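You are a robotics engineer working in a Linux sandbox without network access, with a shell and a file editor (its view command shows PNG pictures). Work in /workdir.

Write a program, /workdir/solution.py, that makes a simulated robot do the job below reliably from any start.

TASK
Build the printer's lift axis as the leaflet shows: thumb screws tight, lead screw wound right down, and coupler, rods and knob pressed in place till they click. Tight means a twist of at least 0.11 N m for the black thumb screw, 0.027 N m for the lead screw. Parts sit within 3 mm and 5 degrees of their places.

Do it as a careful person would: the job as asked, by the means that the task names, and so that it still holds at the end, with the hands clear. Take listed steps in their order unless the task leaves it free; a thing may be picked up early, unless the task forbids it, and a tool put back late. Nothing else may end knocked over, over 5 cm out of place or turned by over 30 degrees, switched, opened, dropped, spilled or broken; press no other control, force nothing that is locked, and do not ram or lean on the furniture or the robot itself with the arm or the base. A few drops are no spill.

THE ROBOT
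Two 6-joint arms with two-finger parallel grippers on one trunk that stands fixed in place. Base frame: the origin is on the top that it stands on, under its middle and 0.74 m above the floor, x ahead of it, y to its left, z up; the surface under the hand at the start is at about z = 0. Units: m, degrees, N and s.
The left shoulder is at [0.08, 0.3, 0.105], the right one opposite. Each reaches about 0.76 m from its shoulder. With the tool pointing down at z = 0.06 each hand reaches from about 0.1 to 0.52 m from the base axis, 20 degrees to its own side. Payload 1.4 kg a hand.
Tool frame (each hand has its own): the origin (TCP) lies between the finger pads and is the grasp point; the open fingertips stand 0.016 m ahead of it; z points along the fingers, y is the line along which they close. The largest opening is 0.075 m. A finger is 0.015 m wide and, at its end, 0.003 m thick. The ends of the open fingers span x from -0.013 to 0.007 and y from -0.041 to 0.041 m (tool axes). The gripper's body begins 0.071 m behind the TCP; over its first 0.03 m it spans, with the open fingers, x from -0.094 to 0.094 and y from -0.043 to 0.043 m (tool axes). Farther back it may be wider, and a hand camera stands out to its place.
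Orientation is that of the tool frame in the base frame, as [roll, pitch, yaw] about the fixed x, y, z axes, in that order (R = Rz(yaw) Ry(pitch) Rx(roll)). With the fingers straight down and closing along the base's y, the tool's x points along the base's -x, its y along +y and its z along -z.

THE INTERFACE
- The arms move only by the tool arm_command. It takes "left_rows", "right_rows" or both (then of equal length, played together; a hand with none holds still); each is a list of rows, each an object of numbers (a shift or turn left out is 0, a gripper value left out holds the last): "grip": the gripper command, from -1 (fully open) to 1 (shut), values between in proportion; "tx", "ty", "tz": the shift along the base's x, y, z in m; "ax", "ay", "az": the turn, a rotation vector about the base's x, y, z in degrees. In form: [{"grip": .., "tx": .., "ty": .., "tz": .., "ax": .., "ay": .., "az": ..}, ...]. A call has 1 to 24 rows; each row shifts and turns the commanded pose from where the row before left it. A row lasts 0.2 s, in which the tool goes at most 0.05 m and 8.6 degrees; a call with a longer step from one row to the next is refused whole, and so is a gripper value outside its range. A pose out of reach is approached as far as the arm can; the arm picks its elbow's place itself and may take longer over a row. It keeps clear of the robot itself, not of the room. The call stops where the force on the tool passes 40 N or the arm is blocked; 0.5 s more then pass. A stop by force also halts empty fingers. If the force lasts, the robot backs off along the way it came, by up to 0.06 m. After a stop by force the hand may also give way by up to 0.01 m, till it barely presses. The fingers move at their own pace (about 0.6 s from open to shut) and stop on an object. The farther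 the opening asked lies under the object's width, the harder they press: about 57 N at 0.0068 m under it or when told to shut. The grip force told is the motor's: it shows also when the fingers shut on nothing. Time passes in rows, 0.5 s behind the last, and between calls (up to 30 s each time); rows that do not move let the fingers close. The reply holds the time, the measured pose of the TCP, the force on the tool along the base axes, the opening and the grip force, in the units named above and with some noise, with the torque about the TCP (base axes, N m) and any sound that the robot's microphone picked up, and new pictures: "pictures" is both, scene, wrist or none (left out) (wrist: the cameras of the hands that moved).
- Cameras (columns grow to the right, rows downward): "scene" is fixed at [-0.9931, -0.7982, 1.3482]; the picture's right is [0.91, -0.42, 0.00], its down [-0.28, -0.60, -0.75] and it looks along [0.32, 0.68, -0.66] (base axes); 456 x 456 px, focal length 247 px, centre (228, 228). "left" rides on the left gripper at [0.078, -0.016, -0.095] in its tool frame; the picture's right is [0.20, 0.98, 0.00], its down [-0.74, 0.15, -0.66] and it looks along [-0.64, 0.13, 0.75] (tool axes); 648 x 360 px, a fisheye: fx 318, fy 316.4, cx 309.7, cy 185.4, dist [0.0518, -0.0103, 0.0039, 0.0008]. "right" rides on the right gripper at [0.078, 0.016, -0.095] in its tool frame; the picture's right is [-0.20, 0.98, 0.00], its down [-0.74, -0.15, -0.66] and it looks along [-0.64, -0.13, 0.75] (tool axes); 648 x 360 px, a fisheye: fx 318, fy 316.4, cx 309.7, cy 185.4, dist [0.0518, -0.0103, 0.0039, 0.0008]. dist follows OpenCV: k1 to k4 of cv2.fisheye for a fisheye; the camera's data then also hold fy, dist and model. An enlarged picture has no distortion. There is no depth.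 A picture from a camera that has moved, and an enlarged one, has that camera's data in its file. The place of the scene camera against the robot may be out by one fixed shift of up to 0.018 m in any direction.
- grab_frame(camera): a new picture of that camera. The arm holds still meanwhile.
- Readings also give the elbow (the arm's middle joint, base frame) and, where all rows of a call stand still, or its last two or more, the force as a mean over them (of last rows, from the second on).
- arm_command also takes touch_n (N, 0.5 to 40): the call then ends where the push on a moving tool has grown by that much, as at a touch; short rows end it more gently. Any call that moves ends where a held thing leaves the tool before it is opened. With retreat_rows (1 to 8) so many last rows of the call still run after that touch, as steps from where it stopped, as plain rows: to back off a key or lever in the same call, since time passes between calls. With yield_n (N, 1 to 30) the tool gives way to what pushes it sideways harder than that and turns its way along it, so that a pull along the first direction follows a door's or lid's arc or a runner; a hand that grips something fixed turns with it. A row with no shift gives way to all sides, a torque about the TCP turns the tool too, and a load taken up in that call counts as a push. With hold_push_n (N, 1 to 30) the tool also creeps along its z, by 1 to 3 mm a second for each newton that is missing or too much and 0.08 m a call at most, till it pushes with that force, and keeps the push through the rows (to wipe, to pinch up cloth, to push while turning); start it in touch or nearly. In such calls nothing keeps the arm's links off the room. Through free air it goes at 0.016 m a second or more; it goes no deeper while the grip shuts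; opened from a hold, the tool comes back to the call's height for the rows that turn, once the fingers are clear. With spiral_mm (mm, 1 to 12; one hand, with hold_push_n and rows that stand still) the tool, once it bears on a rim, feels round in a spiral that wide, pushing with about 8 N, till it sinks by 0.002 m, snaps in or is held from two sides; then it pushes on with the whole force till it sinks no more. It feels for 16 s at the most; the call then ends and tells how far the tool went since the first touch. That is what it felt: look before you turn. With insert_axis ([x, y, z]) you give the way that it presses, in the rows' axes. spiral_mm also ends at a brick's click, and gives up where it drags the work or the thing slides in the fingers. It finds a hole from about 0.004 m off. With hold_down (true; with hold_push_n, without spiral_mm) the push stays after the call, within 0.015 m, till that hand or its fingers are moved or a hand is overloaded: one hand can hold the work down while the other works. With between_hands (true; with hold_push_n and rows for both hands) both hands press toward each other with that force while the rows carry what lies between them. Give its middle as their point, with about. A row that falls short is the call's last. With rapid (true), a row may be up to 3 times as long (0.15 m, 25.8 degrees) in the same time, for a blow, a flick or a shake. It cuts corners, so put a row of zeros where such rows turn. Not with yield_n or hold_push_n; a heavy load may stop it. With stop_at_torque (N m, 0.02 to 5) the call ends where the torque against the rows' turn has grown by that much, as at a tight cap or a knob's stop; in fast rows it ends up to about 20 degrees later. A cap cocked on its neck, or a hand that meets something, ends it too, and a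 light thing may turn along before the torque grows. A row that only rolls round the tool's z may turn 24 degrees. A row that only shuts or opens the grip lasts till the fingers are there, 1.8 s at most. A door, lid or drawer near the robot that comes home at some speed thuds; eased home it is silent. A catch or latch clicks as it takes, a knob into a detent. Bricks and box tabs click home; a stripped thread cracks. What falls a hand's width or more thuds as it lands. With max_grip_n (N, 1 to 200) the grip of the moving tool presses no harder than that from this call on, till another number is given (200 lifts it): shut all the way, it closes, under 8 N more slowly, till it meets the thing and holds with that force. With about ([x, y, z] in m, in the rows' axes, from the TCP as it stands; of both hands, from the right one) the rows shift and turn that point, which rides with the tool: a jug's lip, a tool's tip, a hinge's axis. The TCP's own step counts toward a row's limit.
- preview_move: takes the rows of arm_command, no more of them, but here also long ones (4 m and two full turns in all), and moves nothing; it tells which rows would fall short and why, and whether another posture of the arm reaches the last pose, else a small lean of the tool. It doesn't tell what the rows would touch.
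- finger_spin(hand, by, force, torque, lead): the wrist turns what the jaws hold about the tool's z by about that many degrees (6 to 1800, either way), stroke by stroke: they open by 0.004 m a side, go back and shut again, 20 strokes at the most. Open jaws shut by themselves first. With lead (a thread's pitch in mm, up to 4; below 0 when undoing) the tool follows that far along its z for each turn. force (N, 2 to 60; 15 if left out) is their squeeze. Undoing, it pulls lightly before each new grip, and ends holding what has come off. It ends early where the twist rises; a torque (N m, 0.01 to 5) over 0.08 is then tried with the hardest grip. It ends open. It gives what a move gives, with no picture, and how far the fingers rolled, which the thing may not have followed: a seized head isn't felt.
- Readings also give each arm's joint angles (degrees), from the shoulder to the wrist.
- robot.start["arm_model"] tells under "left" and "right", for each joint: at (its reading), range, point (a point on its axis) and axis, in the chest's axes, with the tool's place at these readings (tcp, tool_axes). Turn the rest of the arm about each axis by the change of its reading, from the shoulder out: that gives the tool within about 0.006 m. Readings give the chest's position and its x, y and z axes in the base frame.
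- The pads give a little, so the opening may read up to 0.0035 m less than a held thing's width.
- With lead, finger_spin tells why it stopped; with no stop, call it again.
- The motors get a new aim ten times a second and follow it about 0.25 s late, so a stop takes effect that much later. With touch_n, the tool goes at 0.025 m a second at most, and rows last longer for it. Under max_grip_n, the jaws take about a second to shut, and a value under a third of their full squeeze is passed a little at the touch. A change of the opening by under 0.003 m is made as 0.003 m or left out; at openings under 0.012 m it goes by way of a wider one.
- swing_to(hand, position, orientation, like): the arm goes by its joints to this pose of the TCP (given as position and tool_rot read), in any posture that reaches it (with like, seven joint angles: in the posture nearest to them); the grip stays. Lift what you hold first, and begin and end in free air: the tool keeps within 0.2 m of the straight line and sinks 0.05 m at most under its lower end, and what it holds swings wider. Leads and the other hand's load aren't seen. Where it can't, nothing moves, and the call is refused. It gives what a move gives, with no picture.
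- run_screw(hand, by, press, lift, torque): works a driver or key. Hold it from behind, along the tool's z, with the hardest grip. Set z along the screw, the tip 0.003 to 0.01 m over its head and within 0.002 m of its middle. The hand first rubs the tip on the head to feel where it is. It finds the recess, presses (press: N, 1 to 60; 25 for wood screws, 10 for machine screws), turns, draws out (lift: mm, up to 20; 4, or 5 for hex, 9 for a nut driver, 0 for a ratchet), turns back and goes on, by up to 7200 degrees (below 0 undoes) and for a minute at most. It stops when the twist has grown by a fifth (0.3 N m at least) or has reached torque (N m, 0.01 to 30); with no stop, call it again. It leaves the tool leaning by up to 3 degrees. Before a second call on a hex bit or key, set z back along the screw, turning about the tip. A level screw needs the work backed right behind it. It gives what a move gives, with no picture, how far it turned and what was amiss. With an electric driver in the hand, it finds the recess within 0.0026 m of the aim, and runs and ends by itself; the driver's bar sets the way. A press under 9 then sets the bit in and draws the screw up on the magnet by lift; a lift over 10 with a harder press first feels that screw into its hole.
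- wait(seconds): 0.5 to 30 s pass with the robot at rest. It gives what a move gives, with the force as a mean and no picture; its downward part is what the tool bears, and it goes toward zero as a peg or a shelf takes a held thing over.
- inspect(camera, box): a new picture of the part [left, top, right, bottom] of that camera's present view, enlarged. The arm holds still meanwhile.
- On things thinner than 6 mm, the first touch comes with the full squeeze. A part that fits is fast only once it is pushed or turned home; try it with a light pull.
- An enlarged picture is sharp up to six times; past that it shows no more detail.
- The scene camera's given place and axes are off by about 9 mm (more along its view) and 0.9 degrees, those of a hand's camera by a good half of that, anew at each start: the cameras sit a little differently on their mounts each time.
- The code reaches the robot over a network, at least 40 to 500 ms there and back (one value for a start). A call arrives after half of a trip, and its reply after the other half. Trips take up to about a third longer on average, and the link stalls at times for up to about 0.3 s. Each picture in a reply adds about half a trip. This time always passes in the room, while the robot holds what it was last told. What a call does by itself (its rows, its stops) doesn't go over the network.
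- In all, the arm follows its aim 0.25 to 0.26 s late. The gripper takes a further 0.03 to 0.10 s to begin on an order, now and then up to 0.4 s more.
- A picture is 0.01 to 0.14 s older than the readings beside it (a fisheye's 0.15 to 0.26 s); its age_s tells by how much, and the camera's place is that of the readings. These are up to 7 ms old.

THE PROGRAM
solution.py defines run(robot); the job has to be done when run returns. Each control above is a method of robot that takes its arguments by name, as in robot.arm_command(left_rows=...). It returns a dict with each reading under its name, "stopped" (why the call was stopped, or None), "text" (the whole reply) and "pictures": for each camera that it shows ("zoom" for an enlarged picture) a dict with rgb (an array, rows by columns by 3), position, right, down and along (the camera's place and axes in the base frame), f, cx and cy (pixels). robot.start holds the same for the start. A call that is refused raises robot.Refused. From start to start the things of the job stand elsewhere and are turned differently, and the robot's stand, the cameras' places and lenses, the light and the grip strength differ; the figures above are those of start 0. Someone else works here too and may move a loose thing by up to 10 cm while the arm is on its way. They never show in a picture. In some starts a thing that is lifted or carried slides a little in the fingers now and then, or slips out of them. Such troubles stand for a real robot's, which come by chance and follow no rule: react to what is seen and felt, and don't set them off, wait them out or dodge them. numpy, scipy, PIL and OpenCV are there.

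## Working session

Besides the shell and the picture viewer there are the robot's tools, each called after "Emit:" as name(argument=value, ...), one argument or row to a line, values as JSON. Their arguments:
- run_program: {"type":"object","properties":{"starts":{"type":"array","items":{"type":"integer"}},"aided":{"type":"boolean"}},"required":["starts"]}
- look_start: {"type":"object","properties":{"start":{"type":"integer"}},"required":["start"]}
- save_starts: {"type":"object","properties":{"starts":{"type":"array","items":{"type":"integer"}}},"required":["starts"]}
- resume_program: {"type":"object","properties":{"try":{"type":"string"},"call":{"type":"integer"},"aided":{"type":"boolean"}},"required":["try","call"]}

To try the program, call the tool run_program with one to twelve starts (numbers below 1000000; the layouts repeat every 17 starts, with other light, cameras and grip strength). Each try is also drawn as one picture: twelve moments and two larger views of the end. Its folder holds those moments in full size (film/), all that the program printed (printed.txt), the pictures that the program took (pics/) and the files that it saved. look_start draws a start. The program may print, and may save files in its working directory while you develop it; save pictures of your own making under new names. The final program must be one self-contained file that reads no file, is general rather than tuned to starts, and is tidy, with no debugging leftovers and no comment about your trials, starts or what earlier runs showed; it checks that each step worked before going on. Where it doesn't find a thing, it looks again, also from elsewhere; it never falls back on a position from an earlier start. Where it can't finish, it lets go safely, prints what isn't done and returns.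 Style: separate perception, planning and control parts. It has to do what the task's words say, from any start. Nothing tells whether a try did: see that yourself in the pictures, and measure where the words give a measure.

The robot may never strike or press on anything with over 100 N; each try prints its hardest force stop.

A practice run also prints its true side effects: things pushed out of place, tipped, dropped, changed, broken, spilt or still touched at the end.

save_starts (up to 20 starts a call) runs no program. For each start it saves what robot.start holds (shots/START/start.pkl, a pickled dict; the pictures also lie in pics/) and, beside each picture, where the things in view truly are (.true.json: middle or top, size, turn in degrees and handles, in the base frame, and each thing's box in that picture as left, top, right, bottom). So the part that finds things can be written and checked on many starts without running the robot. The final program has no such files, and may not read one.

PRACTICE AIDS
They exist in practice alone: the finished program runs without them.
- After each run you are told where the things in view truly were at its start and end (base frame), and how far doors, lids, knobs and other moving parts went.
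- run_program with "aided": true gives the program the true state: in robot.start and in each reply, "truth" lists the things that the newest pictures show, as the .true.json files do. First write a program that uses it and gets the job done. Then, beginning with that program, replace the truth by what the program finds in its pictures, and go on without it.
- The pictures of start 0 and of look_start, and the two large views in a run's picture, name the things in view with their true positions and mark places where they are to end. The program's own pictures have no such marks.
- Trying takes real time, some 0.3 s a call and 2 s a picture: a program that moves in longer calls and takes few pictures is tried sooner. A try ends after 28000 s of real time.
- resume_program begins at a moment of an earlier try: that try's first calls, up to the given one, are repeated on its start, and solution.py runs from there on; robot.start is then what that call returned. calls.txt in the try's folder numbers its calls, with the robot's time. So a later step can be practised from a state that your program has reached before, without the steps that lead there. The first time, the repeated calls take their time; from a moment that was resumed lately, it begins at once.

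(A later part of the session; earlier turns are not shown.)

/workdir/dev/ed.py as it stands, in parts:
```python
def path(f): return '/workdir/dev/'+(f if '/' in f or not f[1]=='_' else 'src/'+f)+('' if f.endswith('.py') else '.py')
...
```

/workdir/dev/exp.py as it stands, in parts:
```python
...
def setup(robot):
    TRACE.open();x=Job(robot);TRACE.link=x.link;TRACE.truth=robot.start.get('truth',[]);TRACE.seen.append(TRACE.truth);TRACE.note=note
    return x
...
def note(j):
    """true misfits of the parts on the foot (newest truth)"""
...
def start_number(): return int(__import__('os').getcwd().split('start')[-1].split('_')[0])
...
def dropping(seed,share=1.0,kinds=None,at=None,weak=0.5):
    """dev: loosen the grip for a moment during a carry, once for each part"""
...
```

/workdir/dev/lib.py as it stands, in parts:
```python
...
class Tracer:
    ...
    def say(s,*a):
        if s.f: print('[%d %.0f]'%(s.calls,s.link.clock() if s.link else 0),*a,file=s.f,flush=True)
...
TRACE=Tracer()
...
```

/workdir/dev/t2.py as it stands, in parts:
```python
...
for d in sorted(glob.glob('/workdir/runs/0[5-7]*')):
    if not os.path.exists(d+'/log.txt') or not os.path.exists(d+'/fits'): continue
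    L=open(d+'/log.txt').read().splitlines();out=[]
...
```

```bash
cd /workdir/dev && cat exp.py | head -150; grep -n "top block" src/*.py | cut -c1-220
```

```text
"""dev helpers for aided experiments"""
from lib import *
class X_: pass
def setup(robot):
    TRACE.open();x=Job(robot);TRACE.link=x.link;TRACE.truth=robot.start.get('truth',[]);TRACE.seen.append(TRACE.truth);TRACE.note=note
    return x
def layout_truth(s):
    import glob;u=[]
    for f in sorted(glob.glob('/workdir/shots/%d/pics/*.true.json'%(s%17))):
        d=json.load(open(f));d=d if isinstance(d,list) else d.get('things',d)
        u+=[t for t in d if not any(t['name']==v['name'] and norm(np.subtract(t['centre'],v['centre']))<0.005 for v in u)]
    return u
def all_truth():
    u=[]
    for d in TRACE.seen[::-1]:
        for k in set(t['name'] for t in d):
            have=[v for v in u if v['name']==k];most=2 if k in('black thumb screw','guide rod','stop sleeve','brass bushing','leaflet') else 1
            for t in d:
                if t['name']==k and sum(v['name']==k for v in u)<most and not any(norm(np.subtract(t['centre'],v['centre']))<0.02 for v in have): u.append(t)
    return u
def true_pose(t):
    k=TRUE[t['name']];T=on_table(*t['centre'][:2],t['yaw']+90*(k=='strap'),t['centre'][2])@turn(Y,t['tilt'])
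    return T@shift(*-middle_of(k))
def from_truth(x,truth):
    b=x.belief;x.planner.clutter=[]
    for t in truth:
        if t['name'] in TRUE:
            k=TRUE[t['name']];n=k
            if k in('screw','rod','sleeve','bushing'): n=k+(' 2' if k+' 1' in b.local else ' 1')
            if k=='foot' and k in b.local: continue
            T=true_pose(t)
            if t['tilt']==0 and k not in('rod','lead screw','screw'): T[2,3]=0
            b.put(n,'base',T,resting_doubts(n,T)[0]*6)
        elif t['name']=='leaflet': x.planner.clutter.append(Block(on_table(*t['centre'][:2],t['yaw'],t['centre'][2]),np.array(t['size'])/2))
        else: x.planner.clutter.append(Block(on_table(*t['centre'][:2],t['yaw'],t['centre'][2]),np.array(t['size'])/2))
    if not any(t['name']=='leaflet' for t in truth): x.planner.clutter.append(Block(shift(0.6,0.3,0.13),(0.1,0.45,0.135)))
    L=b.pose('lead screw');b.put('stand','base',on_table(L[0,3],L[1,3],90),spread([2,2,0.2],[0.1,0.1,0.5]))
def lift(x):
    for h in HANDS:
        a=x.arms[h];p=a.pose()[:3,3]
        a.glide(shift(p[0],p[1],0.14)@turn(Y,-3)@frame(a.pose()[:3,:3]),rest=0);a.glide(shift(p[0]-0.01,p[1],0.23)@turn(Y,-20)@frame(a.pose()[:3,:3]),pace=1,rest=0)
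        a.glide(shift(min(p[0],0.26),p[1],0.23)@frame(a.pose()[:3,:3]),pace=1,rest=0)
def calibrate(x,h,n=7):
    b=x.belief;x.eyes.measure_fingers(h)
    F=b.pose('foot')[:3,3]+[0,0,0.02];sp=x.planner.space(h)
    P=viewing_poses(b.local[camera_of(h)],F,[0.2,0.26,0.32],[40,50,60,70,80],np.arange(0,360,10),[14],[-25,0,25]);q,g=sp.postures(P,6)
    ok=(g>=0.0299)&(P[:,2,3]>0.115)&(P[:,0,3]<0.33);q=q[ok];P=P[ok];w=np.array([1,1,1,1,1,0.6])
    first=np.argmax(P[:,2,3]-0.001*np.linalg.norm(q-x.arms[h].joints(),axis=1));ch=[first]
    while len(ch)<n: ch.append(np.argmax(cdist(q*w,q[ch]*w).min(1)))
    order=[ch.pop(0)]
    while ch: order.append(ch.pop(int(np.argmin(cdist(q[[order[-1]]],q[ch])[0]))))
    for k,i in enumerate(order):
        x.hands.travel(h,q[i],0.028)
        if k==0:
            v=x.eyes.wide(h);T=b.relative(camera_of(h),'foot')[0]
            m=(likeness('teal',v.tones(cv2.blur(v.smooth,(3,3))))>0.5).astype(np.uint8);_,lab,stt,cen=cv2.connectedComponentsWithStats(m)
            c0=v.project(apply(T,[0,0,0.02]));j=1+np.argmax(stt[1:,4]/(100+np.linalg.norm(cen[1:]-c0,axis=1)))
            G=frame(Rotation.from_rotvec(np.cross(v.rays(c0),v.rays(cen[j]))).as_matrix())@T
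            b.constrain(camera_of(h),'foot',G,np.linalg.inv(spread(6,10)))
        x.eyes.measure(h,'foot')
    report(x,h)
def report(x,h):
    b=x.belief;TRACE.say(h,'errors',b.errors[h].round(2).tolist(),'mount',b.local[camera_of(h)][:3,3].round(4),'sd',np.sqrt(np.diag(b.relative('base',h)[2])).round(4))
def truth_of(x,name):
    p=apply(x.belief.pose(name),middle_of(name));c=[t for t in TRACE.truth if TRUE.get(t['name'])==kind_of(name)]
    if not c: return None
    t=min(c,key=lambda t:norm(t['centre']-p));return (t['centre'],t['yaw'],t['tilt'],'est',p.round(4).tolist(),round(yaw_of(x.belief.pose(name)),1),round(lean_of(x.belief.pose(name)),1))
def snap(x,h,name,tag):
    b=x.belief;T=b.relative(camera_of(h),name)[0];c=corners_of(shape_of(name));v=x.eyes.close(h,apply(T,c+0.012*np.sign(c-middle_of(name))))
    if v is not None: cv2.imwrite(tag+'.jpg',v.rgb[::-1,::-1,::-1])

def save(x,name):
    r=x.link.robot;x.link.robot=None;pickle.dump((x,TRACE.calls),open(name+'.ck','wb'));x.link.robot=r;TRACE.say('CHECKPOINT',name,TRACE.calls)
def restore(robot,run,name):
    TRACE.open();x,TRACE.calls=pickle.load(open(rundir(run)+'/'+name+'.ck','rb'));x.link.robot=robot;TRACE.note=note;TRACE.link=x.link;TRACE.truth=robot.start.get('truth',[])
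    return patch(x)
def guarded(f):
    import traceback
    def run(robot):
        try: f(robot)
        except Exception: TRACE.say('CRASH',traceback.format_exc());print(traceback.format_exc()[-300:])
    return run
def steps(x,names):
    for n in names:
        for k in range(3):
            try:
                if n not in x.belief.local: raise Missing(n)
                h=x.belief.parent[n] if x.belief.parent[n] in HANDS else x.job.fetch(n);break
            except Missing as e: TRACE.say('MISSING',e);x.job.finder.search(n)
            except Setback as e: TRACE.say('SETBACK',e)
        else: raise Setback('gave up')
        save(x,'held '+n)
        x.job.put(h,n,SEATS[n]);TRACE.say('truth',n,truth_of(x,n),truth_of(x,'foot'))
        save(x,n)
def note(j):
    """true misfits of the parts on the foot (newest truth)"""
    tr=all_truth();F=[t for t in tr if t['name']=='axis foot'];out=[]
    if not F or 'foot' not in j.belief.local: return ''
    F=F[0];T=on_table(*F['centre'][:2],F['yaw'])
    if abs(wrap(yaw_of(j.belief.pose('foot'))-F['yaw']))>90: T=T@turn(Z,180)
    for n in [n for n in SEATS if j.belief.parent.get(n)=='foot'][-2:]:
        p=apply(T@SEATS[n].pose,middle_of(n));c=[t for t in tr if TRUE.get(t['name'])==kind_of(n)]
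        if c: t=min(c,key=lambda t:norm(t['centre']-p));out.append('%s %s/%d'%(n,((t['centre']-p)*1e3).round().astype(int).tolist(),t['tilt']))
    if len(j.steps)>1 and j.steps[0][0].startswith('turn the foot'): compare(j)
    return 'foot %s %d | '%(F['centre'][:2],F['yaw'])+' | '.join(out)
def compare(x):
    b=x.belief;tr=all_truth();out=[]
    for n in b.parts():
        p=apply(b.pose(n),middle_of(n));c=[t for t in tr if TRUE.get(t['name'])==kind_of(n)]
        if c: t=min(c,key=lambda t:norm(t['centre']-p));out.append('%s %s %d/%d'%(n,((p-t['centre'])*1e3).round().astype(int).tolist(),lean_of(b.pose(n)),t['tilt']))
    TRACE.say('COMPARE',' | '.join(out),'ABSENT',[n for n in SEATS if n not in b.local])
def ck(run,n=None):
    f=rundir(run)+'/%s.ck'%n if n else sorted(__import__('glob').glob(rundir(run)+'/*.ck'))[-1]
    x,_=pickle.load(open(f,'rb'));return patch(x)
def patch(x):
    if not hasattr(x.belief,'unlucky'): x.belief.unlucky={h:[] for h in HANDS}
    if not isinstance(getattr(x.belief,'shyness',0),dict): x.belief.shyness={"robot's body":0.0,'other arm':0.0}
    if not hasattr(x.finder,'disturbed'): x.finder.disturbed=set()
    if not hasattr(x.belief,'trodden'): x.belief.trodden={h:[] for h in HANDS}
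    x.planner.margins=MARGINS[0]
    if not hasattr(x.finder,'rolling'): x.finder.rolling={};x.finder.link=x.link;x.finder.shots=[]
    if not hasattr(x.finder,'glances'): x.finder.glances=[]
    for a in x.hands.arms.values():
        if not hasattr(a,'astray'): a.astray=False
    if not hasattr(x.finder,'table_ends'): x.finder.table_ends=(-9,9)
    return x
def start_number(): return int(__import__('os').getcwd().split('start')[-1].split('_')[0])
def slippery(seed,share=1.0):
    """dev: make the belief wrong as if the part had slid"""
    rng=np.random.default_rng(seed);take=Hands.take
    def bad(self,name,move):
        take(self,name,move)
        if name=='foot' or rng.uniform()>share: return
        b=self.belief;down=rng.uniform(2,12 if is_long(name) else 5.5)*MM;side=rng.uniform(-3,3)*MM;ang=rng.uniform(1,6)*rng.choice([-1,1])
        old=b.local[name];b.local[name]=shift(*PINCH)@shift(side,0,0)@turn(Y,ang)@shift(*-PINCH)@old@shift(z=down)
        TRACE.say('FAKE SLIDE',name,'to find',(to_twist(inverse(b.local[name])@old)*[1e3,1e3,1e3,57.3,57.3,57.3]).round(1))
    Hands.take=bad
def dropping(seed,share=1.0,kinds=None,at=None,weak=0.5):
    """dev: loosen the grip for a moment during a carry, once for each part"""
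    rng=np.random.default_rng(seed);travel=Hands.travel;done=set()
    def bad(self,hand,q,berth=0.018):
        name=self.belief.held_by(hand);arm=self.arms[hand]
        if name and name!='foot' and name not in done and (kinds is None or kind_of(name) in kinds):
            done.add(name);route=self.planner.space(hand).route(arm.joints(),q,berth)
            if rng.uniform()<share and route is not None:
                P=np.vstack([arm.joints(),route]);L=np.r_[0,np.cumsum(np.linalg.norm(np.diff(P,axis=0)*JOINT_SWEEP,axis=1))];s=L[-1]*(at or rng.uniform(0.1,0.95))
                k=np.searchsorted(L,s);mid=np.array([np.interp(s,L,j) for j in P.T])
                for p in [*P[1:k],mid]: arm.follow([p],0.6,rest=0)
                TRACE.say('FAKE DROP',name,'from',self.belief.pose(name)[:3,3].round(3),'foot',self.belief.pose('foot')[:2,3].round(3))
                if is_long(name) and rng.uniform()<weak: arm.grip(0.0,1);self.link.call('wait',seconds=1.0)
src/b_tparts.py:29:    'top block': [bar('teal', 0, 18), Solid(disc(22), 18, 19, 'steel', holes=[disc(8.5)])],
src/b_tparts.py:95:BARS = ('carriage', 'top block')
src/b_tparts.py:96:SYMMETRY = {'foot': 2, 'motor': 4, 'strap': 2, 'carriage': 2, 'top block': 2, 'stand': 2}
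src/b_tparts.py:153:TUMBLES = {'motor': [(Y, 90)], 'strap': [(X, 90)], 'carriage': [(X, 90), (Y, 180)], 'top block': [(X, 90), (Y, 180)]}
src/g_tgrasp.py:48:    'top block': Hold(34, (9.5, 11), (0, 22, -22)),
src/g_tgrasp.py:53:WEIGHTS = {'foot': 2.0, 'motor': 2.7, 'rod': 1.0, 'carriage': 0.5, 'lead screw': 0.5, 'top block': 0.5}
src/i_skills.py:487:    'top block': Seat(seat_at(0, 0, 166), [39.5, 12], ['rod 1', 'rod 2', 'lead screw'], fall=5),
src/j_find.py:4:LOOSE = ('carriage', 'top block', 'strap', 'motor', 'knob', 'coupler', 'bushing 1', 'bushing 2', 'sleeve 1', 'sleeve 2')
```

```bash
cd /workdir/runs && ls -d 0[67]*_start* 080* | wc -l; grep -h "heard" 0[5-8]*/log.txt | grep -v snap | sed 's/.*heard/heard/' | cut -c1-60 | sed 's/[0-9.]\+/N/g' | sort | uniq -c | sort -rn | head; echo; grep -l "FAKE" 0[5-8]*/log.txt | tr '\n' ' ' | sed 's/\/log.txt//g'; echo; grep "MISHAP" 0[6-8]*/log.txt | grep -i "left the\|slipped\|fingers as it\|no longer\|lost" | cut -c1-220 | head -50
```

```text
76
     12 heard: thud']

050_start15 052_start15 055_start2 055_start3 055_start5 055_start9 
060_start122/log.txt:[707 1194] MISHAP Setback the right arm stopped: stopped in row 3 (right hand): the held thing left the tool; the commanded pose is now the measured one ['fit', 'put', 'arrive', 'approach', 'travel',
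060_start126/log.txt:[214 373] MISHAP Setback the right arm stopped: stopped in row 5 (right hand): the held thing left the tool; the commanded pose is now the measured one ['fit', 'fetch', 'take', 'glide', 'follow']
063_start128/log.txt:[1144 2123] MISHAP Setback the right arm stopped: stopped in row 5 (right hand): the held thing left the tool; the commanded pose is now the measured one ['fit', 'put', 'arrive', 'approach', 'travel'
063_start128/log.txt:[1169 2175] MISHAP Setback the right arm stopped: stopped in row 13 (right hand): the held thing left the tool; the commanded pose is now the measured one ['fit', 'put', 'arrive', 'approach', 'travel
063_start128/log.txt:[1265 2335] MISHAP Setback the right arm stopped: stopped in row 4 (right hand): the held thing left the tool; the commanded pose is now the measured one ['fit', 'fetch', 'take', 'glide', 'follow']
063_start129/log.txt:[648 1247] MISHAP Setback the right arm stopped: stopped in row 11 (right hand): the held thing left the tool; the commanded pose is now the measured one ['fit', 'put', 'arrive', 'approach', 'travel'
063_start130/log.txt:[930 1482] MISHAP Setback the right arm stopped: stopped in row 6 (right hand): the held thing left the tool; the commanded pose is now the measured one ['fit', 'put', 'arrive', 'approach', 'travel',
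063_start131/log.txt:[646 1357] MISHAP Setback the right arm stopped: stopped in row 10 (right hand): the held thing left the tool; the commanded pose is now the measured one ['fit', 'put', 'arrive', 'approach', 'travel'
063_start134/log.txt:[464 671] MISHAP Setback the right arm stopped: stopped in row 6 (right hand): the held thing left the tool; the commanded pose is now the measured one ['fit', 'fetch', 'put', 'arrive', 'approach', '
063_start135/log.txt:[775 1253] MISHAP Setback the sleeve 1 is not in the fingers as it was ['fit', 'put', 'lower', 'go']
063_start136/log.txt:[1273 2342] MISHAP Setback the right arm stopped: stopped in row 5 (right hand): the held thing left the tool; the commanded pose is now the measured one ['fit', 'fetch', 'take', 'glide', 'follow']
069_start131/log.txt:[1040 1982] MISHAP Setback the right arm stopped: stopped in row 5 (right hand): the held thing left the tool; the commanded pose is now the measured one ['fit', 'put', 'arrive', 'approach', 'travel'
070_start142/log.txt:[213 356] MISHAP Setback the right arm stopped: stopped in row 3 (right hand): the held thing left the tool; the commanded pose is now the measured one ['fit', 'put', 'arrive', 'approach', 'travel', 
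070_start144/log.txt:[1191 2170] MISHAP Setback the right arm stopped: stopped in row 11 (right hand): the held thing left the tool; the commanded pose is now the measured one ['fit', 'put', 'arrive', 'approach', 'travel
076_start153/log.txt:[276 502] MISHAP Setback the right arm stopped: stopped in row 7 (right hand): the held thing left the tool; the commanded pose is now the measured one ['fit', 'put', 'arrive', 'approach', 'travel', 
076_start156/log.txt:[256 473] MISHAP Setback the screw 2 is not in the fingers as it was ['fit', 'fetch', 'put', 'lower', 'go']
077_start157/log.txt:[854 1462] MISHAP Setback the right arm stopped: stopped in row 7 (right hand): the held thing left the tool; the commanded pose is now the measured one ['fit', 'put', 'arrive', 'approach', 'travel',
```

```bash
cd /workdir/dev && sed -n 150,175p exp.py; cat > stress.py <<'E'
import sys; sys.path.insert(0,'/workdir/dev')
from exp import *
@guarded
def run(robot):
    dropping(start_number(),0.3,weak=0)
    x=setup(robot);x.run();TRACE.say('END',note(x))
E
cp stress.py ../solution.py; find ../runs -name '*.ck' -delete
```

```text
                if is_long(name) and rng.uniform()<weak: arm.grip(0.0,1);self.link.call('wait',seconds=1.0)
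                else: arm.grip(self.hold[hand].width+0.004,200)
                arm.grip(0.0,200)
                if arm.opening()<0.5*self.hold[hand].width: raise Setback('left the tool')
                for p in P[k:]: arm.follow([p],0.6,rest=0)
                return
        travel(self,hand,q,berth)
    Hands.travel=bad
```

Emit:
run_program(
  starts=[176,177,178,179,180,181,182,183],
  aided=true,
)

```text
start 176: the program ran to its end; ended at 2152 s after 1296 calls; force stops 0; side effects: none; picture: runs/081_start176/film.png
truly, at the start (base frame, m): axis foot middle [0.184, -0.09, 0.023], turned -54.0 degrees; lift motor middle [0.296, 0.273, 0.03], turned 99.0 degrees; motor strap middle [0.245, 0.173, 0.004], turned -118.0 degrees; stop sleeve middle [0.168, 0.119, 0.03], turned 20.0 degrees; brass bushing middle [0.336, 0.169, 0.012], turned 111.0 degrees; stop sleeve middle [0.406, 0.104, 0.03], turned -149.0 degrees; lift carriage middle [0.279, -0.312, 0.01], turned -80.0 degrees; top block middle [0.333, -0.078, 0.009], turned 45.0 degrees; black thumb screw middle [0.517, -0.299, 0.009], turned 153.0 degrees; guide rod middle [0.412, -0.136, 0.09], turned 90.0 degrees; black thumb screw middle [0.424, -0.344, 0.009], turned 10.0 degrees; guide rod middle [0.412, -0.178, 0.09], turned 90.0 degrees; shaft coupler middle [0.303, 0.078, 0.01], turned -147.0 degrees; lead screw middle [0.412, -0.22, 0.073], turned 90.0 degrees; jog knob middle [0.413, 0.221, 0.009], turned 113.0 degrees; filament drive wheel middle [0.38, 0.372, 0.009], turned 90.0 degrees
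truly, at the end (base frame, m): axis foot middle [0.185, -0.092, 0.023], turned -53.0 degrees; lift motor middle [0.185, -0.092, 0.038], turned -53.0 degrees; motor strap middle [0.184, -0.092, 0.05], turned 127.0 degrees; stop sleeve middle [0.159, -0.058, 0.058], turned 41.0 degrees; brass bushing middle [0.21, -0.125, 0.101], turned 97.0 degrees; stop sleeve middle [0.21, -0.126, 0.058], turned -146.0 degrees; top block middle [0.185, -0.092, 0.175], turned 126.0 degrees; lead screw middle [0.184, -0.092, 0.138], turned 113.0 degrees; jog knob middle [0.184, -0.092, 0.202], turned 60.0 degrees; ring gear middle [0.264, 0.476, 0.015], turned -82.0 degrees; output carrier middle [0.247, 0.385, 0.018], turned -105.0 degrees; output bearing middle [0.317, 0.372, 0.004], turned 90.0 degrees; gearbox cover middle [0.374, 0.459, 0.007], turned -100.0 degrees; filament drive wheel middle [0.38, 0.372, 0.009], turned 90.0 degrees; planet carrier middle [0.247, 0.715, 0.014], turned -70.0 degrees; leaflet middle [0.591, 0.6, 0.133], turned -90.0 degrees
The lift axis is built.

start 177: the program ran to its end; ended at 1970 s after 1117 calls; force stops 0; side effects: none; picture: runs/081_start177/film.png
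truly, at the start (base frame, m): axis foot middle [0.175, -0.089, 0.023], turned -66.0 degrees; lift motor middle [0.435, -0.056, 0.03], turned 20.0 degrees; motor strap middle [0.376, 0.054, 0.004], turned -66.0 degrees; stop sleeve middle [0.303, 0.121, 0.03], turned -1.0 degrees; brass bushing middle [0.263, 0.204, 0.012], turned -53.0 degrees; lift carriage middle [0.25, -0.268, 0.01], turned 167.0 degrees; top block middle [0.321, -0.128, 0.009], turned 97.0 degrees; black thumb screw middle [0.383, -0.291, 0.009], turned -85.0 degrees; guide rod middle [0.412, -0.186, 0.09], turned 90.0 degrees; black thumb screw middle [0.489, -0.371, 0.009], turned 136.0 degrees; guide rod middle [0.412, -0.225, 0.09], turned 90.0 degrees; lead screw middle [0.412, -0.273, 0.073], turned 91.0 degrees; jog knob middle [0.259, 0.068, 0.009], turned -60.0 degrees; filament drive wheel middle [0.38, 0.322, 0.009], turned 90.0 degrees; output bearing middle [0.317, 0.322, 0.004], turned 90.0 degrees; gearbox cover middle [0.374, 0.409, 0.007], turned -100.0 degrees
truly, at the end (base frame, m): axis foot middle [0.177, -0.091, 0.023], turned -68.0 degrees; lift motor middle [0.177, -0.091, 0.038], turned -68.0 degrees; motor strap middle [0.177, -0.091, 0.05], turned -68.0 degrees; brass bushing middle [0.263, 0.204, 0.012], turned -53.0 degrees; stop sleeve middle [0.275, 0.041, 0.01], turned 144.0 degrees; lift carriage middle [0.25, -0.268, 0.01], turned 167.0 degrees; top block middle [0.305, -0.127, 0.009], turned 118.0 degrees; black thumb screw middle [0.206, -0.079, 0.053], turned -7.0 degrees; guide rod middle [0.161, -0.052, 0.093], turned 15.0 degrees; black thumb screw middle [0.148, -0.103, 0.053], turned -103.0 degrees; guide rod middle [0.412, -0.228, 0.09], turned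 90.0 degrees; shaft coupler middle [0.177, -0.091, 0.069], turned -69.0 degrees; lead screw middle [0.412, -0.273, 0.073], turned 91.0 degrees; ring gear middle [0.264, 0.426, 0.015], turned -82.0 degrees; output bearing middle [0.317, 0.322, 0.004], turned 90.0 degrees; gearbox cover middle [0.374, 0.409, 0.007], turned -100.0 degrees
Stopped, as the rod 1 does not click. Not done: fit the rod 1, fit the rod 2, fit the sleeve 1, fit the sleeve 2, fit the carriage, fit the bushing 1, fit the bushing 2, seat the bushings, fit the lead screw, wind the lead screw down, fit the top block, fit the knob

start 178: the program ran to its end; ended at 2936 s after 1537 calls; force stops 0; side effects: none; picture: runs/081_start178/film.png
truly, at the start (base frame, m): axis foot middle [0.288, -0.011, 0.023], turned -166.0 degrees; motor strap middle [0.271, 0.264, 0.004], turned -93.0 degrees; stop sleeve middle [0.419, 0.02, 0.03], turned 160.0 degrees; brass bushing middle [0.402, 0.074, 0.012], turned -123.0 degrees; brass bushing middle [0.233, 0.368, 0.012], turned -93.0 degrees; lift carriage middle [0.144, -0.123, 0.01], turned 7.0 degrees; top block middle [0.258, -0.209, 0.009], turned -66.0 degrees; black thumb screw middle [0.484, -0.254, 0.009], turned -49.0 degrees; guide rod middle [0.412, -0.036, 0.09], turned 90.0 degrees; black thumb screw middle [0.492, -0.278, 0.009], turned -42.0 degrees; guide rod middle [0.412, -0.078, 0.09], turned 90.0 degrees; shaft coupler middle [0.456, 0.28, 0.01], turned -139.0 degrees; lead screw middle [0.412, -0.12, 0.073], turned 90.0 degrees; jog knob middle [0.314, 0.139, 0.009], turned 86.0 degrees; filament drive wheel middle [0.38, 0.472, 0.009], turned 90.0 degrees; output bearing middle [0.317, 0.472, 0.004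], turned 90.0 degrees
truly, at the end (base frame, m): axis foot middle [0.287, -0.012, 0.023], turned -166.0 degrees; lift motor middle [0.287, -0.012, 0.038], turned 104.0 degrees; motor strap middle [0.287, -0.012, 0.05], turned -166.0 degrees; stop sleeve middle [0.328, -0.002, 0.058], turned 159.0 degrees; brass bushing middle [0.328, -0.002, 0.101], turned -133.0 degrees; lift carriage middle [0.287, -0.012, 0.098], turned 14.0 degrees; top block middle [0.287, -0.012, 0.175], turned 14.0 degrees; black thumb screw middle [0.295, -0.042, 0.053], turned 138.0 degrees; guide rod middle [0.328, -0.002, 0.093], turned 59.0 degrees; black thumb screw middle [0.28, 0.018, 0.053], turned 171.0 degrees; guide rod middle [0.246, -0.022, 0.093], turned -109.0 degrees; lead screw middle [0.287, -0.012, 0.138], turned 89.0 degrees; jog knob middle [0.287, -0.012, 0.202], turned 85.0 degrees; ring gear middle [0.264, 0.576, 0.015], turned -82.0 degrees
The lift axis is built.

start 179: the program ran to its end; ended at 2324 s after 1455 calls; force stops 0; side effects: none; picture: runs/081_start179/film.png
truly, at the start (base frame, m): axis foot middle [0.357, -0.237, 0.023], turned 177.0 degrees; lift motor middle [0.095, -0.144, 0.03], turned -49.0 degrees; brass bushing middle [0.253, -0.419, 0.012], turned -76.0 degrees; brass bushing middle [0.32, -0.138, 0.012], turned 38.0 degrees; lift carriage middle [0.136, -0.465, 0.01], turned 106.0 degrees; top block middle [0.303, -0.553, 0.009], turned -121.0 degrees; black thumb screw middle [0.358, -0.442, 0.009], turned -110.0 degrees; guide rod middle [0.412, -0.336, 0.09], turned 90.0 degrees; guide rod middle [0.412, -0.378, 0.09], turned 90.0 degrees; lead screw middle [0.412, -0.42, 0.073], turned 90.0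 degrees; jog knob middle [0.44, -0.034, 0.009], turned -128.0 degrees; gearbox cover middle [0.374, 0.259, 0.007], turned -100.0 degrees; filament drive wheel middle [0.38, 0.172, 0.009], turned 90.0 degrees; ring gear middle [0.264, 0.276, 0.015], turned -82.0 degrees; output bearing middle [0.317, 0.172, 0.004], turned 90.0 degrees; output carrier middle [0.247, 0.185, 0.018], turned -105.0 degrees
truly, at the end (base frame, m): axis foot middle [0.356, -0.236, 0.023], turned 178.0 degrees; lift motor middle [0.356, -0.237, 0.038], turned -2.0 degrees; motor strap middle [0.356, -0.236, 0.05], turned -3.0 degrees; stop sleeve middle [0.398, -0.238, 0.058], turned 142.0 degrees; brass bushing middle [0.314, -0.235, 0.101], turned -43.0 degrees; stop sleeve middle [0.314, -0.235, 0.058], turned -98.0 degrees; brass bushing middle [0.398, -0.238, 0.101], turned 25.0 degrees; lift carriage middle [0.356, -0.236, 0.098], turned 178.0 degrees; top block middle [0.356, -0.236, 0.175], turned 177.0 degrees; guide rod middle [0.398, -0.238, 0.093], turned 58.0 degrees; black thumb screw middle [0.355, -0.267, 0.053], turned -173.0 degrees; guide rod middle [0.314, -0.235, 0.093], turned 148.0 degrees; shaft coupler middle [0.356, -0.237, 0.069], turned 155.0 degrees; lead screw middle [0.356, -0.236, 0.138], turned 134.0 degrees; jog knob middle [0.356, -0.236, 0.202], turned -146.0 degrees; planet carrier middle [0.247, 0.515, 0.014], turned -70.0 degrees
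The lift axis is built.

start 180: the program ran to its end; ended at 2724 s after 1712 calls; force stops 0; side effects: none; picture: runs/081_start180/film.png
truly, at the start (base frame, m): axis foot middle [0.245, -0.085, 0.023], turned -101.0 degrees; lift motor middle [0.132, -0.071, 0.03], turned -133.0 degrees; stop sleeve middle [0.432, -0.326, 0.03], turned -118.0 degrees; stop sleeve middle [0.365, -0.042, 0.03], turned -116.0 degrees; lift carriage middle [0.262, -0.354, 0.01], turned -31.0 degrees; top block middle [0.224, -0.233, 0.009], turned -163.0 degrees; black thumb screw middle [0.418, -0.24, 0.009], turned -160.0 degrees; guide rod middle [0.362, -0.136, 0.09], turned 90.0 degrees; black thumb screw middle [0.38, -0.375, 0.009], turned -90.0 degrees; guide rod middle [0.362, -0.178, 0.09], turned 90.0 degrees; shaft coupler middle [0.333, 0.055, 0.01], turned -90.0 degrees; lead screw middle [0.362, -0.22, 0.073], turned 90.0 degrees; jog knob middle [0.258, 0.119, 0.009], turned -17.0 degrees; filament drive wheel middle [0.33, 0.372, 0.009], turned 90.0 degrees; output bearing middle [0.267, 0.372, 0.004], turned 90.0 degrees; gearbox cover middle [0.324, 0.459, 0.007], turned -100.0 degrees
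truly, at the end (base frame, m): axis foot middle [0.245, -0.086, 0.023], turned -101.0 degrees; lift motor middle [0.245, -0.087, 0.038], turned 169.0 degrees; motor strap middle [0.245, -0.086, 0.05], turned -101.0 degrees; stop sleeve middle [0.237, -0.127, 0.058], turned 172.0 degrees; brass bushing middle [0.253, -0.045, 0.101], turned 67.0 degrees; stop sleeve middle [0.253, -0.045, 0.058], turned 143.0 degrees; brass bushing middle [0.237, -0.127, 0.101], turned 31.0 degrees; lift carriage middle [0.245, -0.086, 0.098], turned 79.0 degrees; top block middle [0.245, -0.086, 0.175], turned -101.0 degrees; guide rod middle [0.253, -0.045, 0.093], turned -75.0 degrees; black thumb screw middle [0.215, -0.08, 0.053], turned 109.0 degrees; guide rod middle [0.237, -0.127, 0.093], turned 109.0 degrees; shaft coupler middle [0.245, -0.086, 0.069], turned -73.0 degrees; lead screw middle [0.245, -0.086, 0.138], turned -140.0 degrees; jog knob middle [0.245, -0.086, 0.202], turned 158.0 degrees; ring gear middle [0.214, 0.476, 0.015], turned -82.0 degrees
The lift axis is built.

start 181: the program ran to its end; ended at 2060 s after 1305 calls; force stops 0; side effects: none; picture: runs/081_start181/film.png
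truly, at the start (base frame, m): axis foot middle [0.261, -0.092, 0.023], turned 83.0 degrees; lift motor middle [0.342, 0.259, 0.03], turned -55.0 degrees; stop sleeve middle [0.319, 0.199, 0.03], turned -137.0 degrees; lift carriage middle [0.503, -0.237, 0.01], turned -139.0 degrees; top block middle [0.028, -0.138, 0.009], turned -161.0 degrees; black thumb screw middle [0.362, -0.212, 0.026], turned 90.0 degrees; guide rod middle [0.362, -0.086, 0.09], turned 90.0 degrees; black thumb screw middle [0.362, -0.254, 0.026], turned 90.0 degrees; guide rod middle [0.362, -0.128, 0.09], turned 90.0 degrees; shaft coupler middle [0.234, 0.32, 0.01], turned 137.0 degrees; lead screw middle [0.362, -0.17, 0.073], turned 90.0 degrees; jog knob middle [0.277, 0.096, 0.009], turned -143.0 degrees; filament drive wheel middle [0.33, 0.422, 0.009], turned 90.0 degrees; output bearing middle [0.267, 0.422, 0.004], turned 90.0 degrees; leaflet middle [0.554, 0.121, 0.133], turned -88.0 degrees; gearbox cover middle [0.324, 0.509, 0.007], turned -100.0 degrees
truly, at the end (base frame, m): axis foot middle [0.259, -0.093, 0.023], turned 83.0 degrees; motor strap middle [0.259, -0.093, 0.05], turned -97.0 degrees; stop sleeve middle [0.264, -0.051, 0.058], turned 77.0 degrees; brass bushing middle [0.264, -0.051, 0.101], turned -116.0 degrees; brass bushing middle [0.254, -0.135, 0.101], turned -2.0 degrees; lift carriage middle [0.259, -0.093, 0.098], turned -97.0 degrees; top block middle [0.259, -0.093, 0.175], turned -97.0 degrees; guide rod middle [0.264, -0.051, 0.093], turned 98.0 degrees; black thumb screw middle [0.29, -0.097, 0.053], turned -104.0 degrees; guide rod middle [0.254, -0.135, 0.093], turned 98.0 degrees; shaft coupler middle [0.259, -0.093, 0.069], turned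 -94.0 degrees; lead screw middle [0.259, -0.093, 0.138], turned 114.0 degrees; jog knob middle [0.259, -0.093, 0.202], turned -150.0 degrees; output carrier middle [0.197, 0.435, 0.018], turned -105.0 degrees; output bearing middle [0.267, 0.422, 0.004], turned 90.0 degrees; ring gear middle [0.214, 0.526, 0.015], turned -82.0 degrees
The lift axis is built.

start 182: the program ran to its end; ended at 2449 s after 1506 calls; force stops 0; side effects: none; picture: runs/081_start182/film.png
truly, at the start (base frame, m): axis foot middle [0.292, -0.062, 0.023], turned -71.0 degrees; lift motor middle [0.427, -0.01, 0.03], turned 23.0 degrees; stop sleeve middle [0.334, 0.166, 0.03], turned 111.0 degrees; stop sleeve middle [0.408, 0.241, 0.03], turned 136.0 degrees; brass bushing middle [0.263, 0.207, 0.012], turned 90.0 degrees; lift carriage middle [0.249, -0.215, 0.01], turned 137.0 degrees; top block middle [0.26, -0.348, 0.009], turned 64.0 degrees; black thumb screw middle [0.453, -0.262, 0.009], turned 38.0 degrees; guide rod middle [0.412, -0.136, 0.09], turned 90.0 degrees; black thumb screw middle [0.445, -0.309, 0.009], turned 90.0 degrees; guide rod middle [0.412, -0.178, 0.09], turned 90.0 degrees; shaft coupler middle [0.312, 0.073, 0.01], turned 65.0 degrees; lead screw middle [0.412, -0.22, 0.073], turned 90.0 degrees; jog knob middle [0.319, 0.119, 0.009], turned 175.0 degrees; filament drive wheel middle [0.38, 0.372, 0.009], turned 90.0 degrees; output bearing middle [0.317, 0.372, 0.004], turned 90.0 degrees
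truly, at the end (base frame, m): axis foot middle [0.292, -0.062, 0.023], turned -71.0 degrees; lift motor middle [0.292, -0.062, 0.038], turned 109.0 degrees; motor strap middle [0.292, -0.062, 0.05], turned -72.0 degrees; brass bushing middle [0.306, -0.101, 0.101], turned -20.0 degrees; brass bushing middle [0.279, -0.022, 0.101], turned 90.0 degrees; lift carriage middle [0.292, -0.061, 0.098], turned 109.0 degrees; top block middle [0.292, -0.062, 0.175], turned -71.0 degrees; black thumb screw middle [0.321, -0.052, 0.053], turned 0.0 degrees; guide rod middle [0.279, -0.022, 0.093], turned 124.0 degrees; black thumb screw middle [0.263, -0.072, 0.053], turned -4.0 degrees; guide rod middle [0.306, -0.102, 0.093], turned 124.0 degrees; shaft coupler middle [0.292, -0.062, 0.069], turned -67.0 degrees; lead screw middle [0.292, -0.061, 0.138], turned 123.0 degrees; jog knob middle [0.292, -0.061, 0.202], turned 179.0 degrees; ring gear middle [0.264, 0.476, 0.015], turned -82.0 degrees; planet carrier middle [0.247, 0.715, 0.014], turned -70.0 degrees
The lift axis is built.

start 183: the program ran to its end; ended at 2888 s after 1459 calls; force stops 0; side effects: none; picture: runs/081_start183/film.png
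truly, at the start (base frame, m): axis foot middle [0.242, -0.028, 0.023], turned 42.0 degrees; stop sleeve middle [0.474, -0.125, 0.03], turned 88.0 degrees; brass bushing middle [0.255, -0.248, 0.012], turned -172.0 degrees; stop sleeve middle [0.264, -0.156, 0.03], turned -161.0 degrees; brass bushing middle [0.392, 0.201, 0.012], turned 0.0 degrees; lift carriage middle [0.21, -0.329, 0.01], turned 4.0 degrees; top block middle [0.341, -0.332, 0.009], turned 74.0 degrees; black thumb screw middle [0.293, -0.209, 0.009], turned -23.0 degrees; guide rod middle [0.412, -0.136, 0.09], turned 90.0 degrees; black thumb screw middle [0.481, -0.367, 0.009], turned -179.0 degrees; guide rod middle [0.412, -0.178, 0.09], turned 90.0 degrees; shaft coupler middle [0.436, -0.005, 0.01], turned -72.0 degrees; lead screw middle [0.412, -0.22, 0.073], turned 90.0 degrees; jog knob middle [0.287, 0.144, 0.009], turned 97.0 degrees; filament drive wheel middle [0.38, 0.372, 0.009], turned 90.0 degrees; output bearing middle [0.317, 0.372, 0.004], turned 90.0 degrees
truly, at the end (base frame, m): axis foot middle [0.24, -0.026, 0.023], turned 39.0 degrees; motor strap middle [0.24, -0.025, 0.05], turned -142.0 degrees; stop sleeve middle [0.273, 0.001, 0.058], turned -136.0 degrees; brass bushing middle [0.273, 0.001, 0.101], turned -36.0 degrees; lift carriage middle [0.24, -0.026, 0.098], turned 39.0 degrees; top block middle [0.24, -0.025, 0.175], turned 39.0 degrees; black thumb screw middle [0.26, -0.05, 0.053], turned 87.0 degrees; guide rod middle [0.273, 0.001, 0.093], turned 128.0 degrees; black thumb screw middle [0.221, -0.001, 0.053], turned -123.0 degrees; lead screw middle [0.24, -0.026, 0.138], turned 130.0 degrees; jog knob middle [0.24, -0.026, 0.202], turned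 -39.0 degrees; output carrier middle [0.247, 0.385, 0.018], turned -105.0 degrees; output bearing middle [0.317, 0.372, 0.004], turned 90.0 degrees; gearbox cover middle [0.374, 0.459, 0.007], turned -100.0 degrees; filament drive wheel middle [0.38, 0.372, 0.009], turned 90.0 degrees
The lift axis is built.
```

```bash
cd /workdir/dev && cp built_079.py ../solution.py; python3 hl.py 081 | cut -c1-170 | uniq -f1 -c | grep -v " held "
```

```text
      1 == 081_start176
      1 [180] DROP strap from [ 0.21  -0.077  0.101] foot [ 0.185 -0.088]
      1 [182] !! fit the strap : left the tool , arrive, approach, bad]
      1 [700] DROP rod 2 from [ 0.358 -0.141  0.049] foot [ 0.184 -0.09 ]
      1 [702] !! fit the rod 2 : left the tool , arrive, approach, bad]
      1 [881] DROP carriage from [ 0.284 -0.29   0.085] foot [ 0.183 -0.09 ]
      1 [883] !! fit the carriage : left the tool , arrive, approach, bad]
      1 [1296 2152] END foot [0.185, -0.092] -53 | top block [0, 0, -1]/0 | knob [-1, 0, 0]/0
      1 == 081_start177
      1 [255] !! fit the screw 1 : the screw 1 has slid in the fingers put, lower, enter, look]
      1 [677] DROP rod 1 from [ 0.206 -0.028  0.053] foot [ 0.179 -0.089]
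      1 [679]   reply arm_command {'max_grip_n': 200} None ['heard: thud']
      1 [679] !! fit the rod 1 : left the tool , arrive, approach, bad]
      1 [728] !! fit the rod 1 : the rod 1 has slid down in the fingers fit, fetch, put, arrive]
      1 [741] review name=rod 1 pinch=[ 0.0061 -0.0003  0.1624] tilt=81.3957 at=[0.3787 0.0172 0.0285] hole=None
      1 [757] !! fit the rod 1 : the rod 1 has slid in the fingers put, lower, enter, look]
      1 [767] review name=rod 1 pinch=[0.0015 0.0008 0.1582] tilt=81.6704 at=[ 0.1689 -0.0476  0.0425] hole=None
      1 [854] !! fit the rod 1 : the rod 1 does not click fit]
      1 [861] !! fit the rod 1 : Missing the rod 1 is not where it was fit, work_on, grasp]
      9 [894] !! fit the rod 1 : the rod 1 does not click fit]
      1 [1117 1970] END foot [0.177, -0.091] -68 | coupler [0, 0, -1]/0 | rod 1 [0, 0, 0]/180
      1 == 081_start178
      1 [168] DROP strap from [0.281 0.244 0.03 ] foot [ 0.286 -0.01 ]
      1 [170] !! fit the strap : left the tool , arrive, approach, bad]
      1 [268] DROP screw 2 from [0.346 0.055 0.213] foot [ 0.287 -0.01 ]
      1 [269]   reply arm_command {'max_grip_n': 200} None ['heard: thud']
      1 [270] !! fit the screw 1 : left the tool , arrive, approach, bad]
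      2 [296] !! fit the screw 1 : the screw 2 has moved ring_to_rest, take, grasp]
      3 [312] !! fit the screw 1 : Missing the screw 2 is not where it was ring_to_rest, take, grasp]
      1 [886] DROP rod 2 from [ 0.385 -0.01   0.097] foot [ 0.287 -0.01 ]
      1 [888] !! fit the rod 2 : left the tool , arrive, approach, bad]
      1 [1073] DROP sleeve 2 from [ 0.25  -0.018  0.201] foot [ 0.287 -0.011]
      1 [1074]   reply arm_command {'max_grip_n': 200} None ['heard: thud']
      1 [1075] !! fit the sleeve 2 : left the tool , arrive, approach, bad]
      1 [1537 2936] END foot [0.287, -0.012] -166 | top block [0, 0, -1]/0 | knob [0, 0, 0]/0
      1 == 081_start179
      1 [280] DROP screw 2 from [ 0.134 -0.12   0.161] foot [ 0.352 -0.239]
      1 [281]   reply arm_command {'max_grip_n': 200} None ['heard: thud']
      1 [282] !! fit the screw 2 : left the tool , arrive, approach, bad]
      1 [672] DROP coupler from [ 0.331 -0.04   0.03 ] foot [ 0.352 -0.239]
      1 [674] !! fit the coupler : left the tool , arrive, approach, bad]
      1 [854] !! fit the sleeve 1 : the sleeve 1 sticks above its place fit, put, lower]
      1 [972] DROP carriage from [ 0.388 -0.226  0.242] foot [ 0.351 -0.238]
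      1 [974] !! fit the carriage : left the tool , arrive, approach, bad]
      1 [1285] !! wind the lead screw down : the lead screw has stopped short of its place wind_down]
      1 [1345] DROP top block from [ 0.408 -0.293  0.233] foot [ 0.351 -0.238]
      1 [1346]   reply arm_command {'max_grip_n': 200} None ['heard: thud']
      1 [1347] !! fit the top block : left the tool , arrive, approach, bad]
      1 [1455 2324] END foot [0.356, -0.236] 178 | top block [0, 0, 0]/0 | knob [0, 0, 0]/0
      1 == 081_start180
      1 [253] DROP screw 2 from [ 0.442 -0.21   0.088] foot [ 0.244 -0.086]
      1 [255] !! fit the screw 2 : left the tool , arrive, approach, bad]
      1 [318] !! fit the screw 2 : the screw 2 has slid in the fingers put, lower, enter, look]
      1 [332] !! fit the screw 2 : the screw 2 has slid in the fingers put, lower, enter, look]
      1 [760] DROP rod 1 from [ 0.257 -0.029  0.048] foot [ 0.244 -0.086]
      1 [762]   reply arm_command {'max_grip_n': 200} None ['heard: thud']
      1 [762] !! fit the rod 1 : left the tool , arrive, approach, bad]
      1 [878] DROP rod 2 from [ 0.286 -0.139  0.044] foot [ 0.244 -0.087]
      1 [891] !! fit the rod 2 : the rod 2 has slid in the fingers put, lower, enter, look]
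      1 [900] review name=rod 2 pinch=[0.0006 0.     0.1515] tilt=1.0994 at=[ 0.2824 -0.1248  0.0423] hole=None
      1 [900] !! fit the rod 2 : BadGrasp the rod 2 cannot reach its place in this grasp fit, put, __init__]
      1 [909] review name=rod 2 pinch=[ 0.0005 -0.      0.1516] tilt=1.0512 at=[ 0.282  -0.1248  0.042 ] hole=None
      1 [1151] DROP bushing 2 from [ 0.199 -0.086  0.189] foot [ 0.245 -0.087]
      1 [1152]   reply arm_command {'max_grip_n': 200} None ['heard: thud']
      1 [1153] !! fit the bushing 2 : left the tool , arrive, approach, bad]
      5 [1181] !! fit the bushing 2 : Missing the bushing 2 is not where it was , take, grasp, close_on]
      1 [1295] !! fit the bushing 2 : Missing the bushing 2 is not where it was fit, fetch, take, grasp]
      1 [1354] DROP lead screw from [ 0.372 -0.169  0.086] foot [ 0.244 -0.087]
      1 [1356] !! fit the lead screw : left the tool , arrive, approach, bad]
      1 [1393] !! fit the lead screw : the lead screw has slid down in the fingers fit, put, arrive]
      1 [1401] review name=lead screw pinch=[-0.0005  0.0001  0.0584] tilt=33.9011 at=[ 0.3377 -0.1757  0.0345] hole=None
      1 [1634] DROP knob from [0.139 0.177 0.123] foot [ 0.245 -0.086]
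      1 [1635]   reply arm_command {'max_grip_n': 200} None ['heard: thud']
      1 [1636] !! fit the knob : left the tool , arrive, approach, bad]
      1 [1712 2724] END foot [0.245, -0.086] -101 | top block [0, 0, -1]/0 | knob [0, 0, 0]/0
      1 == 081_start181
      1 [161] !! fit the strap : Missing the strap is not where it was fit, fetch, take, grasp]
      1 [895] !! fit the sleeve 1 : the sleeve 1 sticks above its place fit, put, lower]
      1 [1305 2060] END foot [0.259, -0.093] 83 | top block [0, 0, -1]/0 | knob [0, 0, 0]/0
      1 == 081_start182
      1 [139] DROP motor from [ 0.379 -0.023  0.05 ] foot [ 0.293 -0.061]
      1 [141] !! fit the motor : left the tool , arrive, approach, bad]
      1 [268] DROP screw 1 from [ 0.26  -0.03   0.139] foot [ 0.293 -0.062]
      1 [270] !! fit the screw 1 : left the tool , arrive, approach, bad]
      1 [367] DROP screw 2 from [ 0.437 -0.046  0.16 ] foot [ 0.293 -0.061]
      1 [368]   reply arm_command {'max_grip_n': 200} None ['heard: thud']
      1 [369] !! fit the screw 2 : left the tool , arrive, approach, bad]
      5 [398] !! fit the screw 2 : Missing the screw 2 is not where it was , take, grasp, close_on]
      1 [509] !! fit the screw 2 : Missing the screw 2 is not where it was fit, fetch, take, grasp]
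      1 [847] DROP coupler from [ 0.321 -0.006  0.073] foot [ 0.294 -0.061]
      1 [849] !! fit the coupler : left the tool , arrive, approach, bad]
      1 [986] DROP rod 2 from [ 0.385 -0.145  0.04 ] foot [ 0.294 -0.061]
      1 [1001] !! fit the rod 2 : the rod 2 does not go in fit, put, lower, enter]
      1 [1012] review name=rod 2 pinch=[-0.0004  0.0008  0.1499] tilt=10.3189 at=[ 0.3318 -0.1345 -0.0003] hole=None
      1 [1506 2449] END foot [0.292, -0.062] -71 | top block [0, 0, -1]/0 | knob [0, 1, 0]/0
      1 == 081_start183
      1 [285] !! fit the screw 1 : the screw 1 has slid in the fingers put, lower, enter, look]
      1 [344] DROP screw 2 from [ 0.332 -0.226  0.062] foot [ 0.24  -0.032]
      1 [346] !! fit the screw 2 : left the tool , arrive, approach, bad]
      1 [811] !! fit the coupler : the coupler does not go in fit, put, lower, enter]
      1 [1370] DROP knob from [0.309 0.129 0.204] foot [ 0.239 -0.03 ]
      1 [1371]   reply arm_command {'max_grip_n': 200} None ['heard: thud']
      1 [1372] !! fit the knob : left the tool , arrive, approach, bad]
      1 [1459 2888] END foot [0.24, -0.026] 39 | top block [0, 1, -1]/0 | knob [0, 0, 0]/0
```

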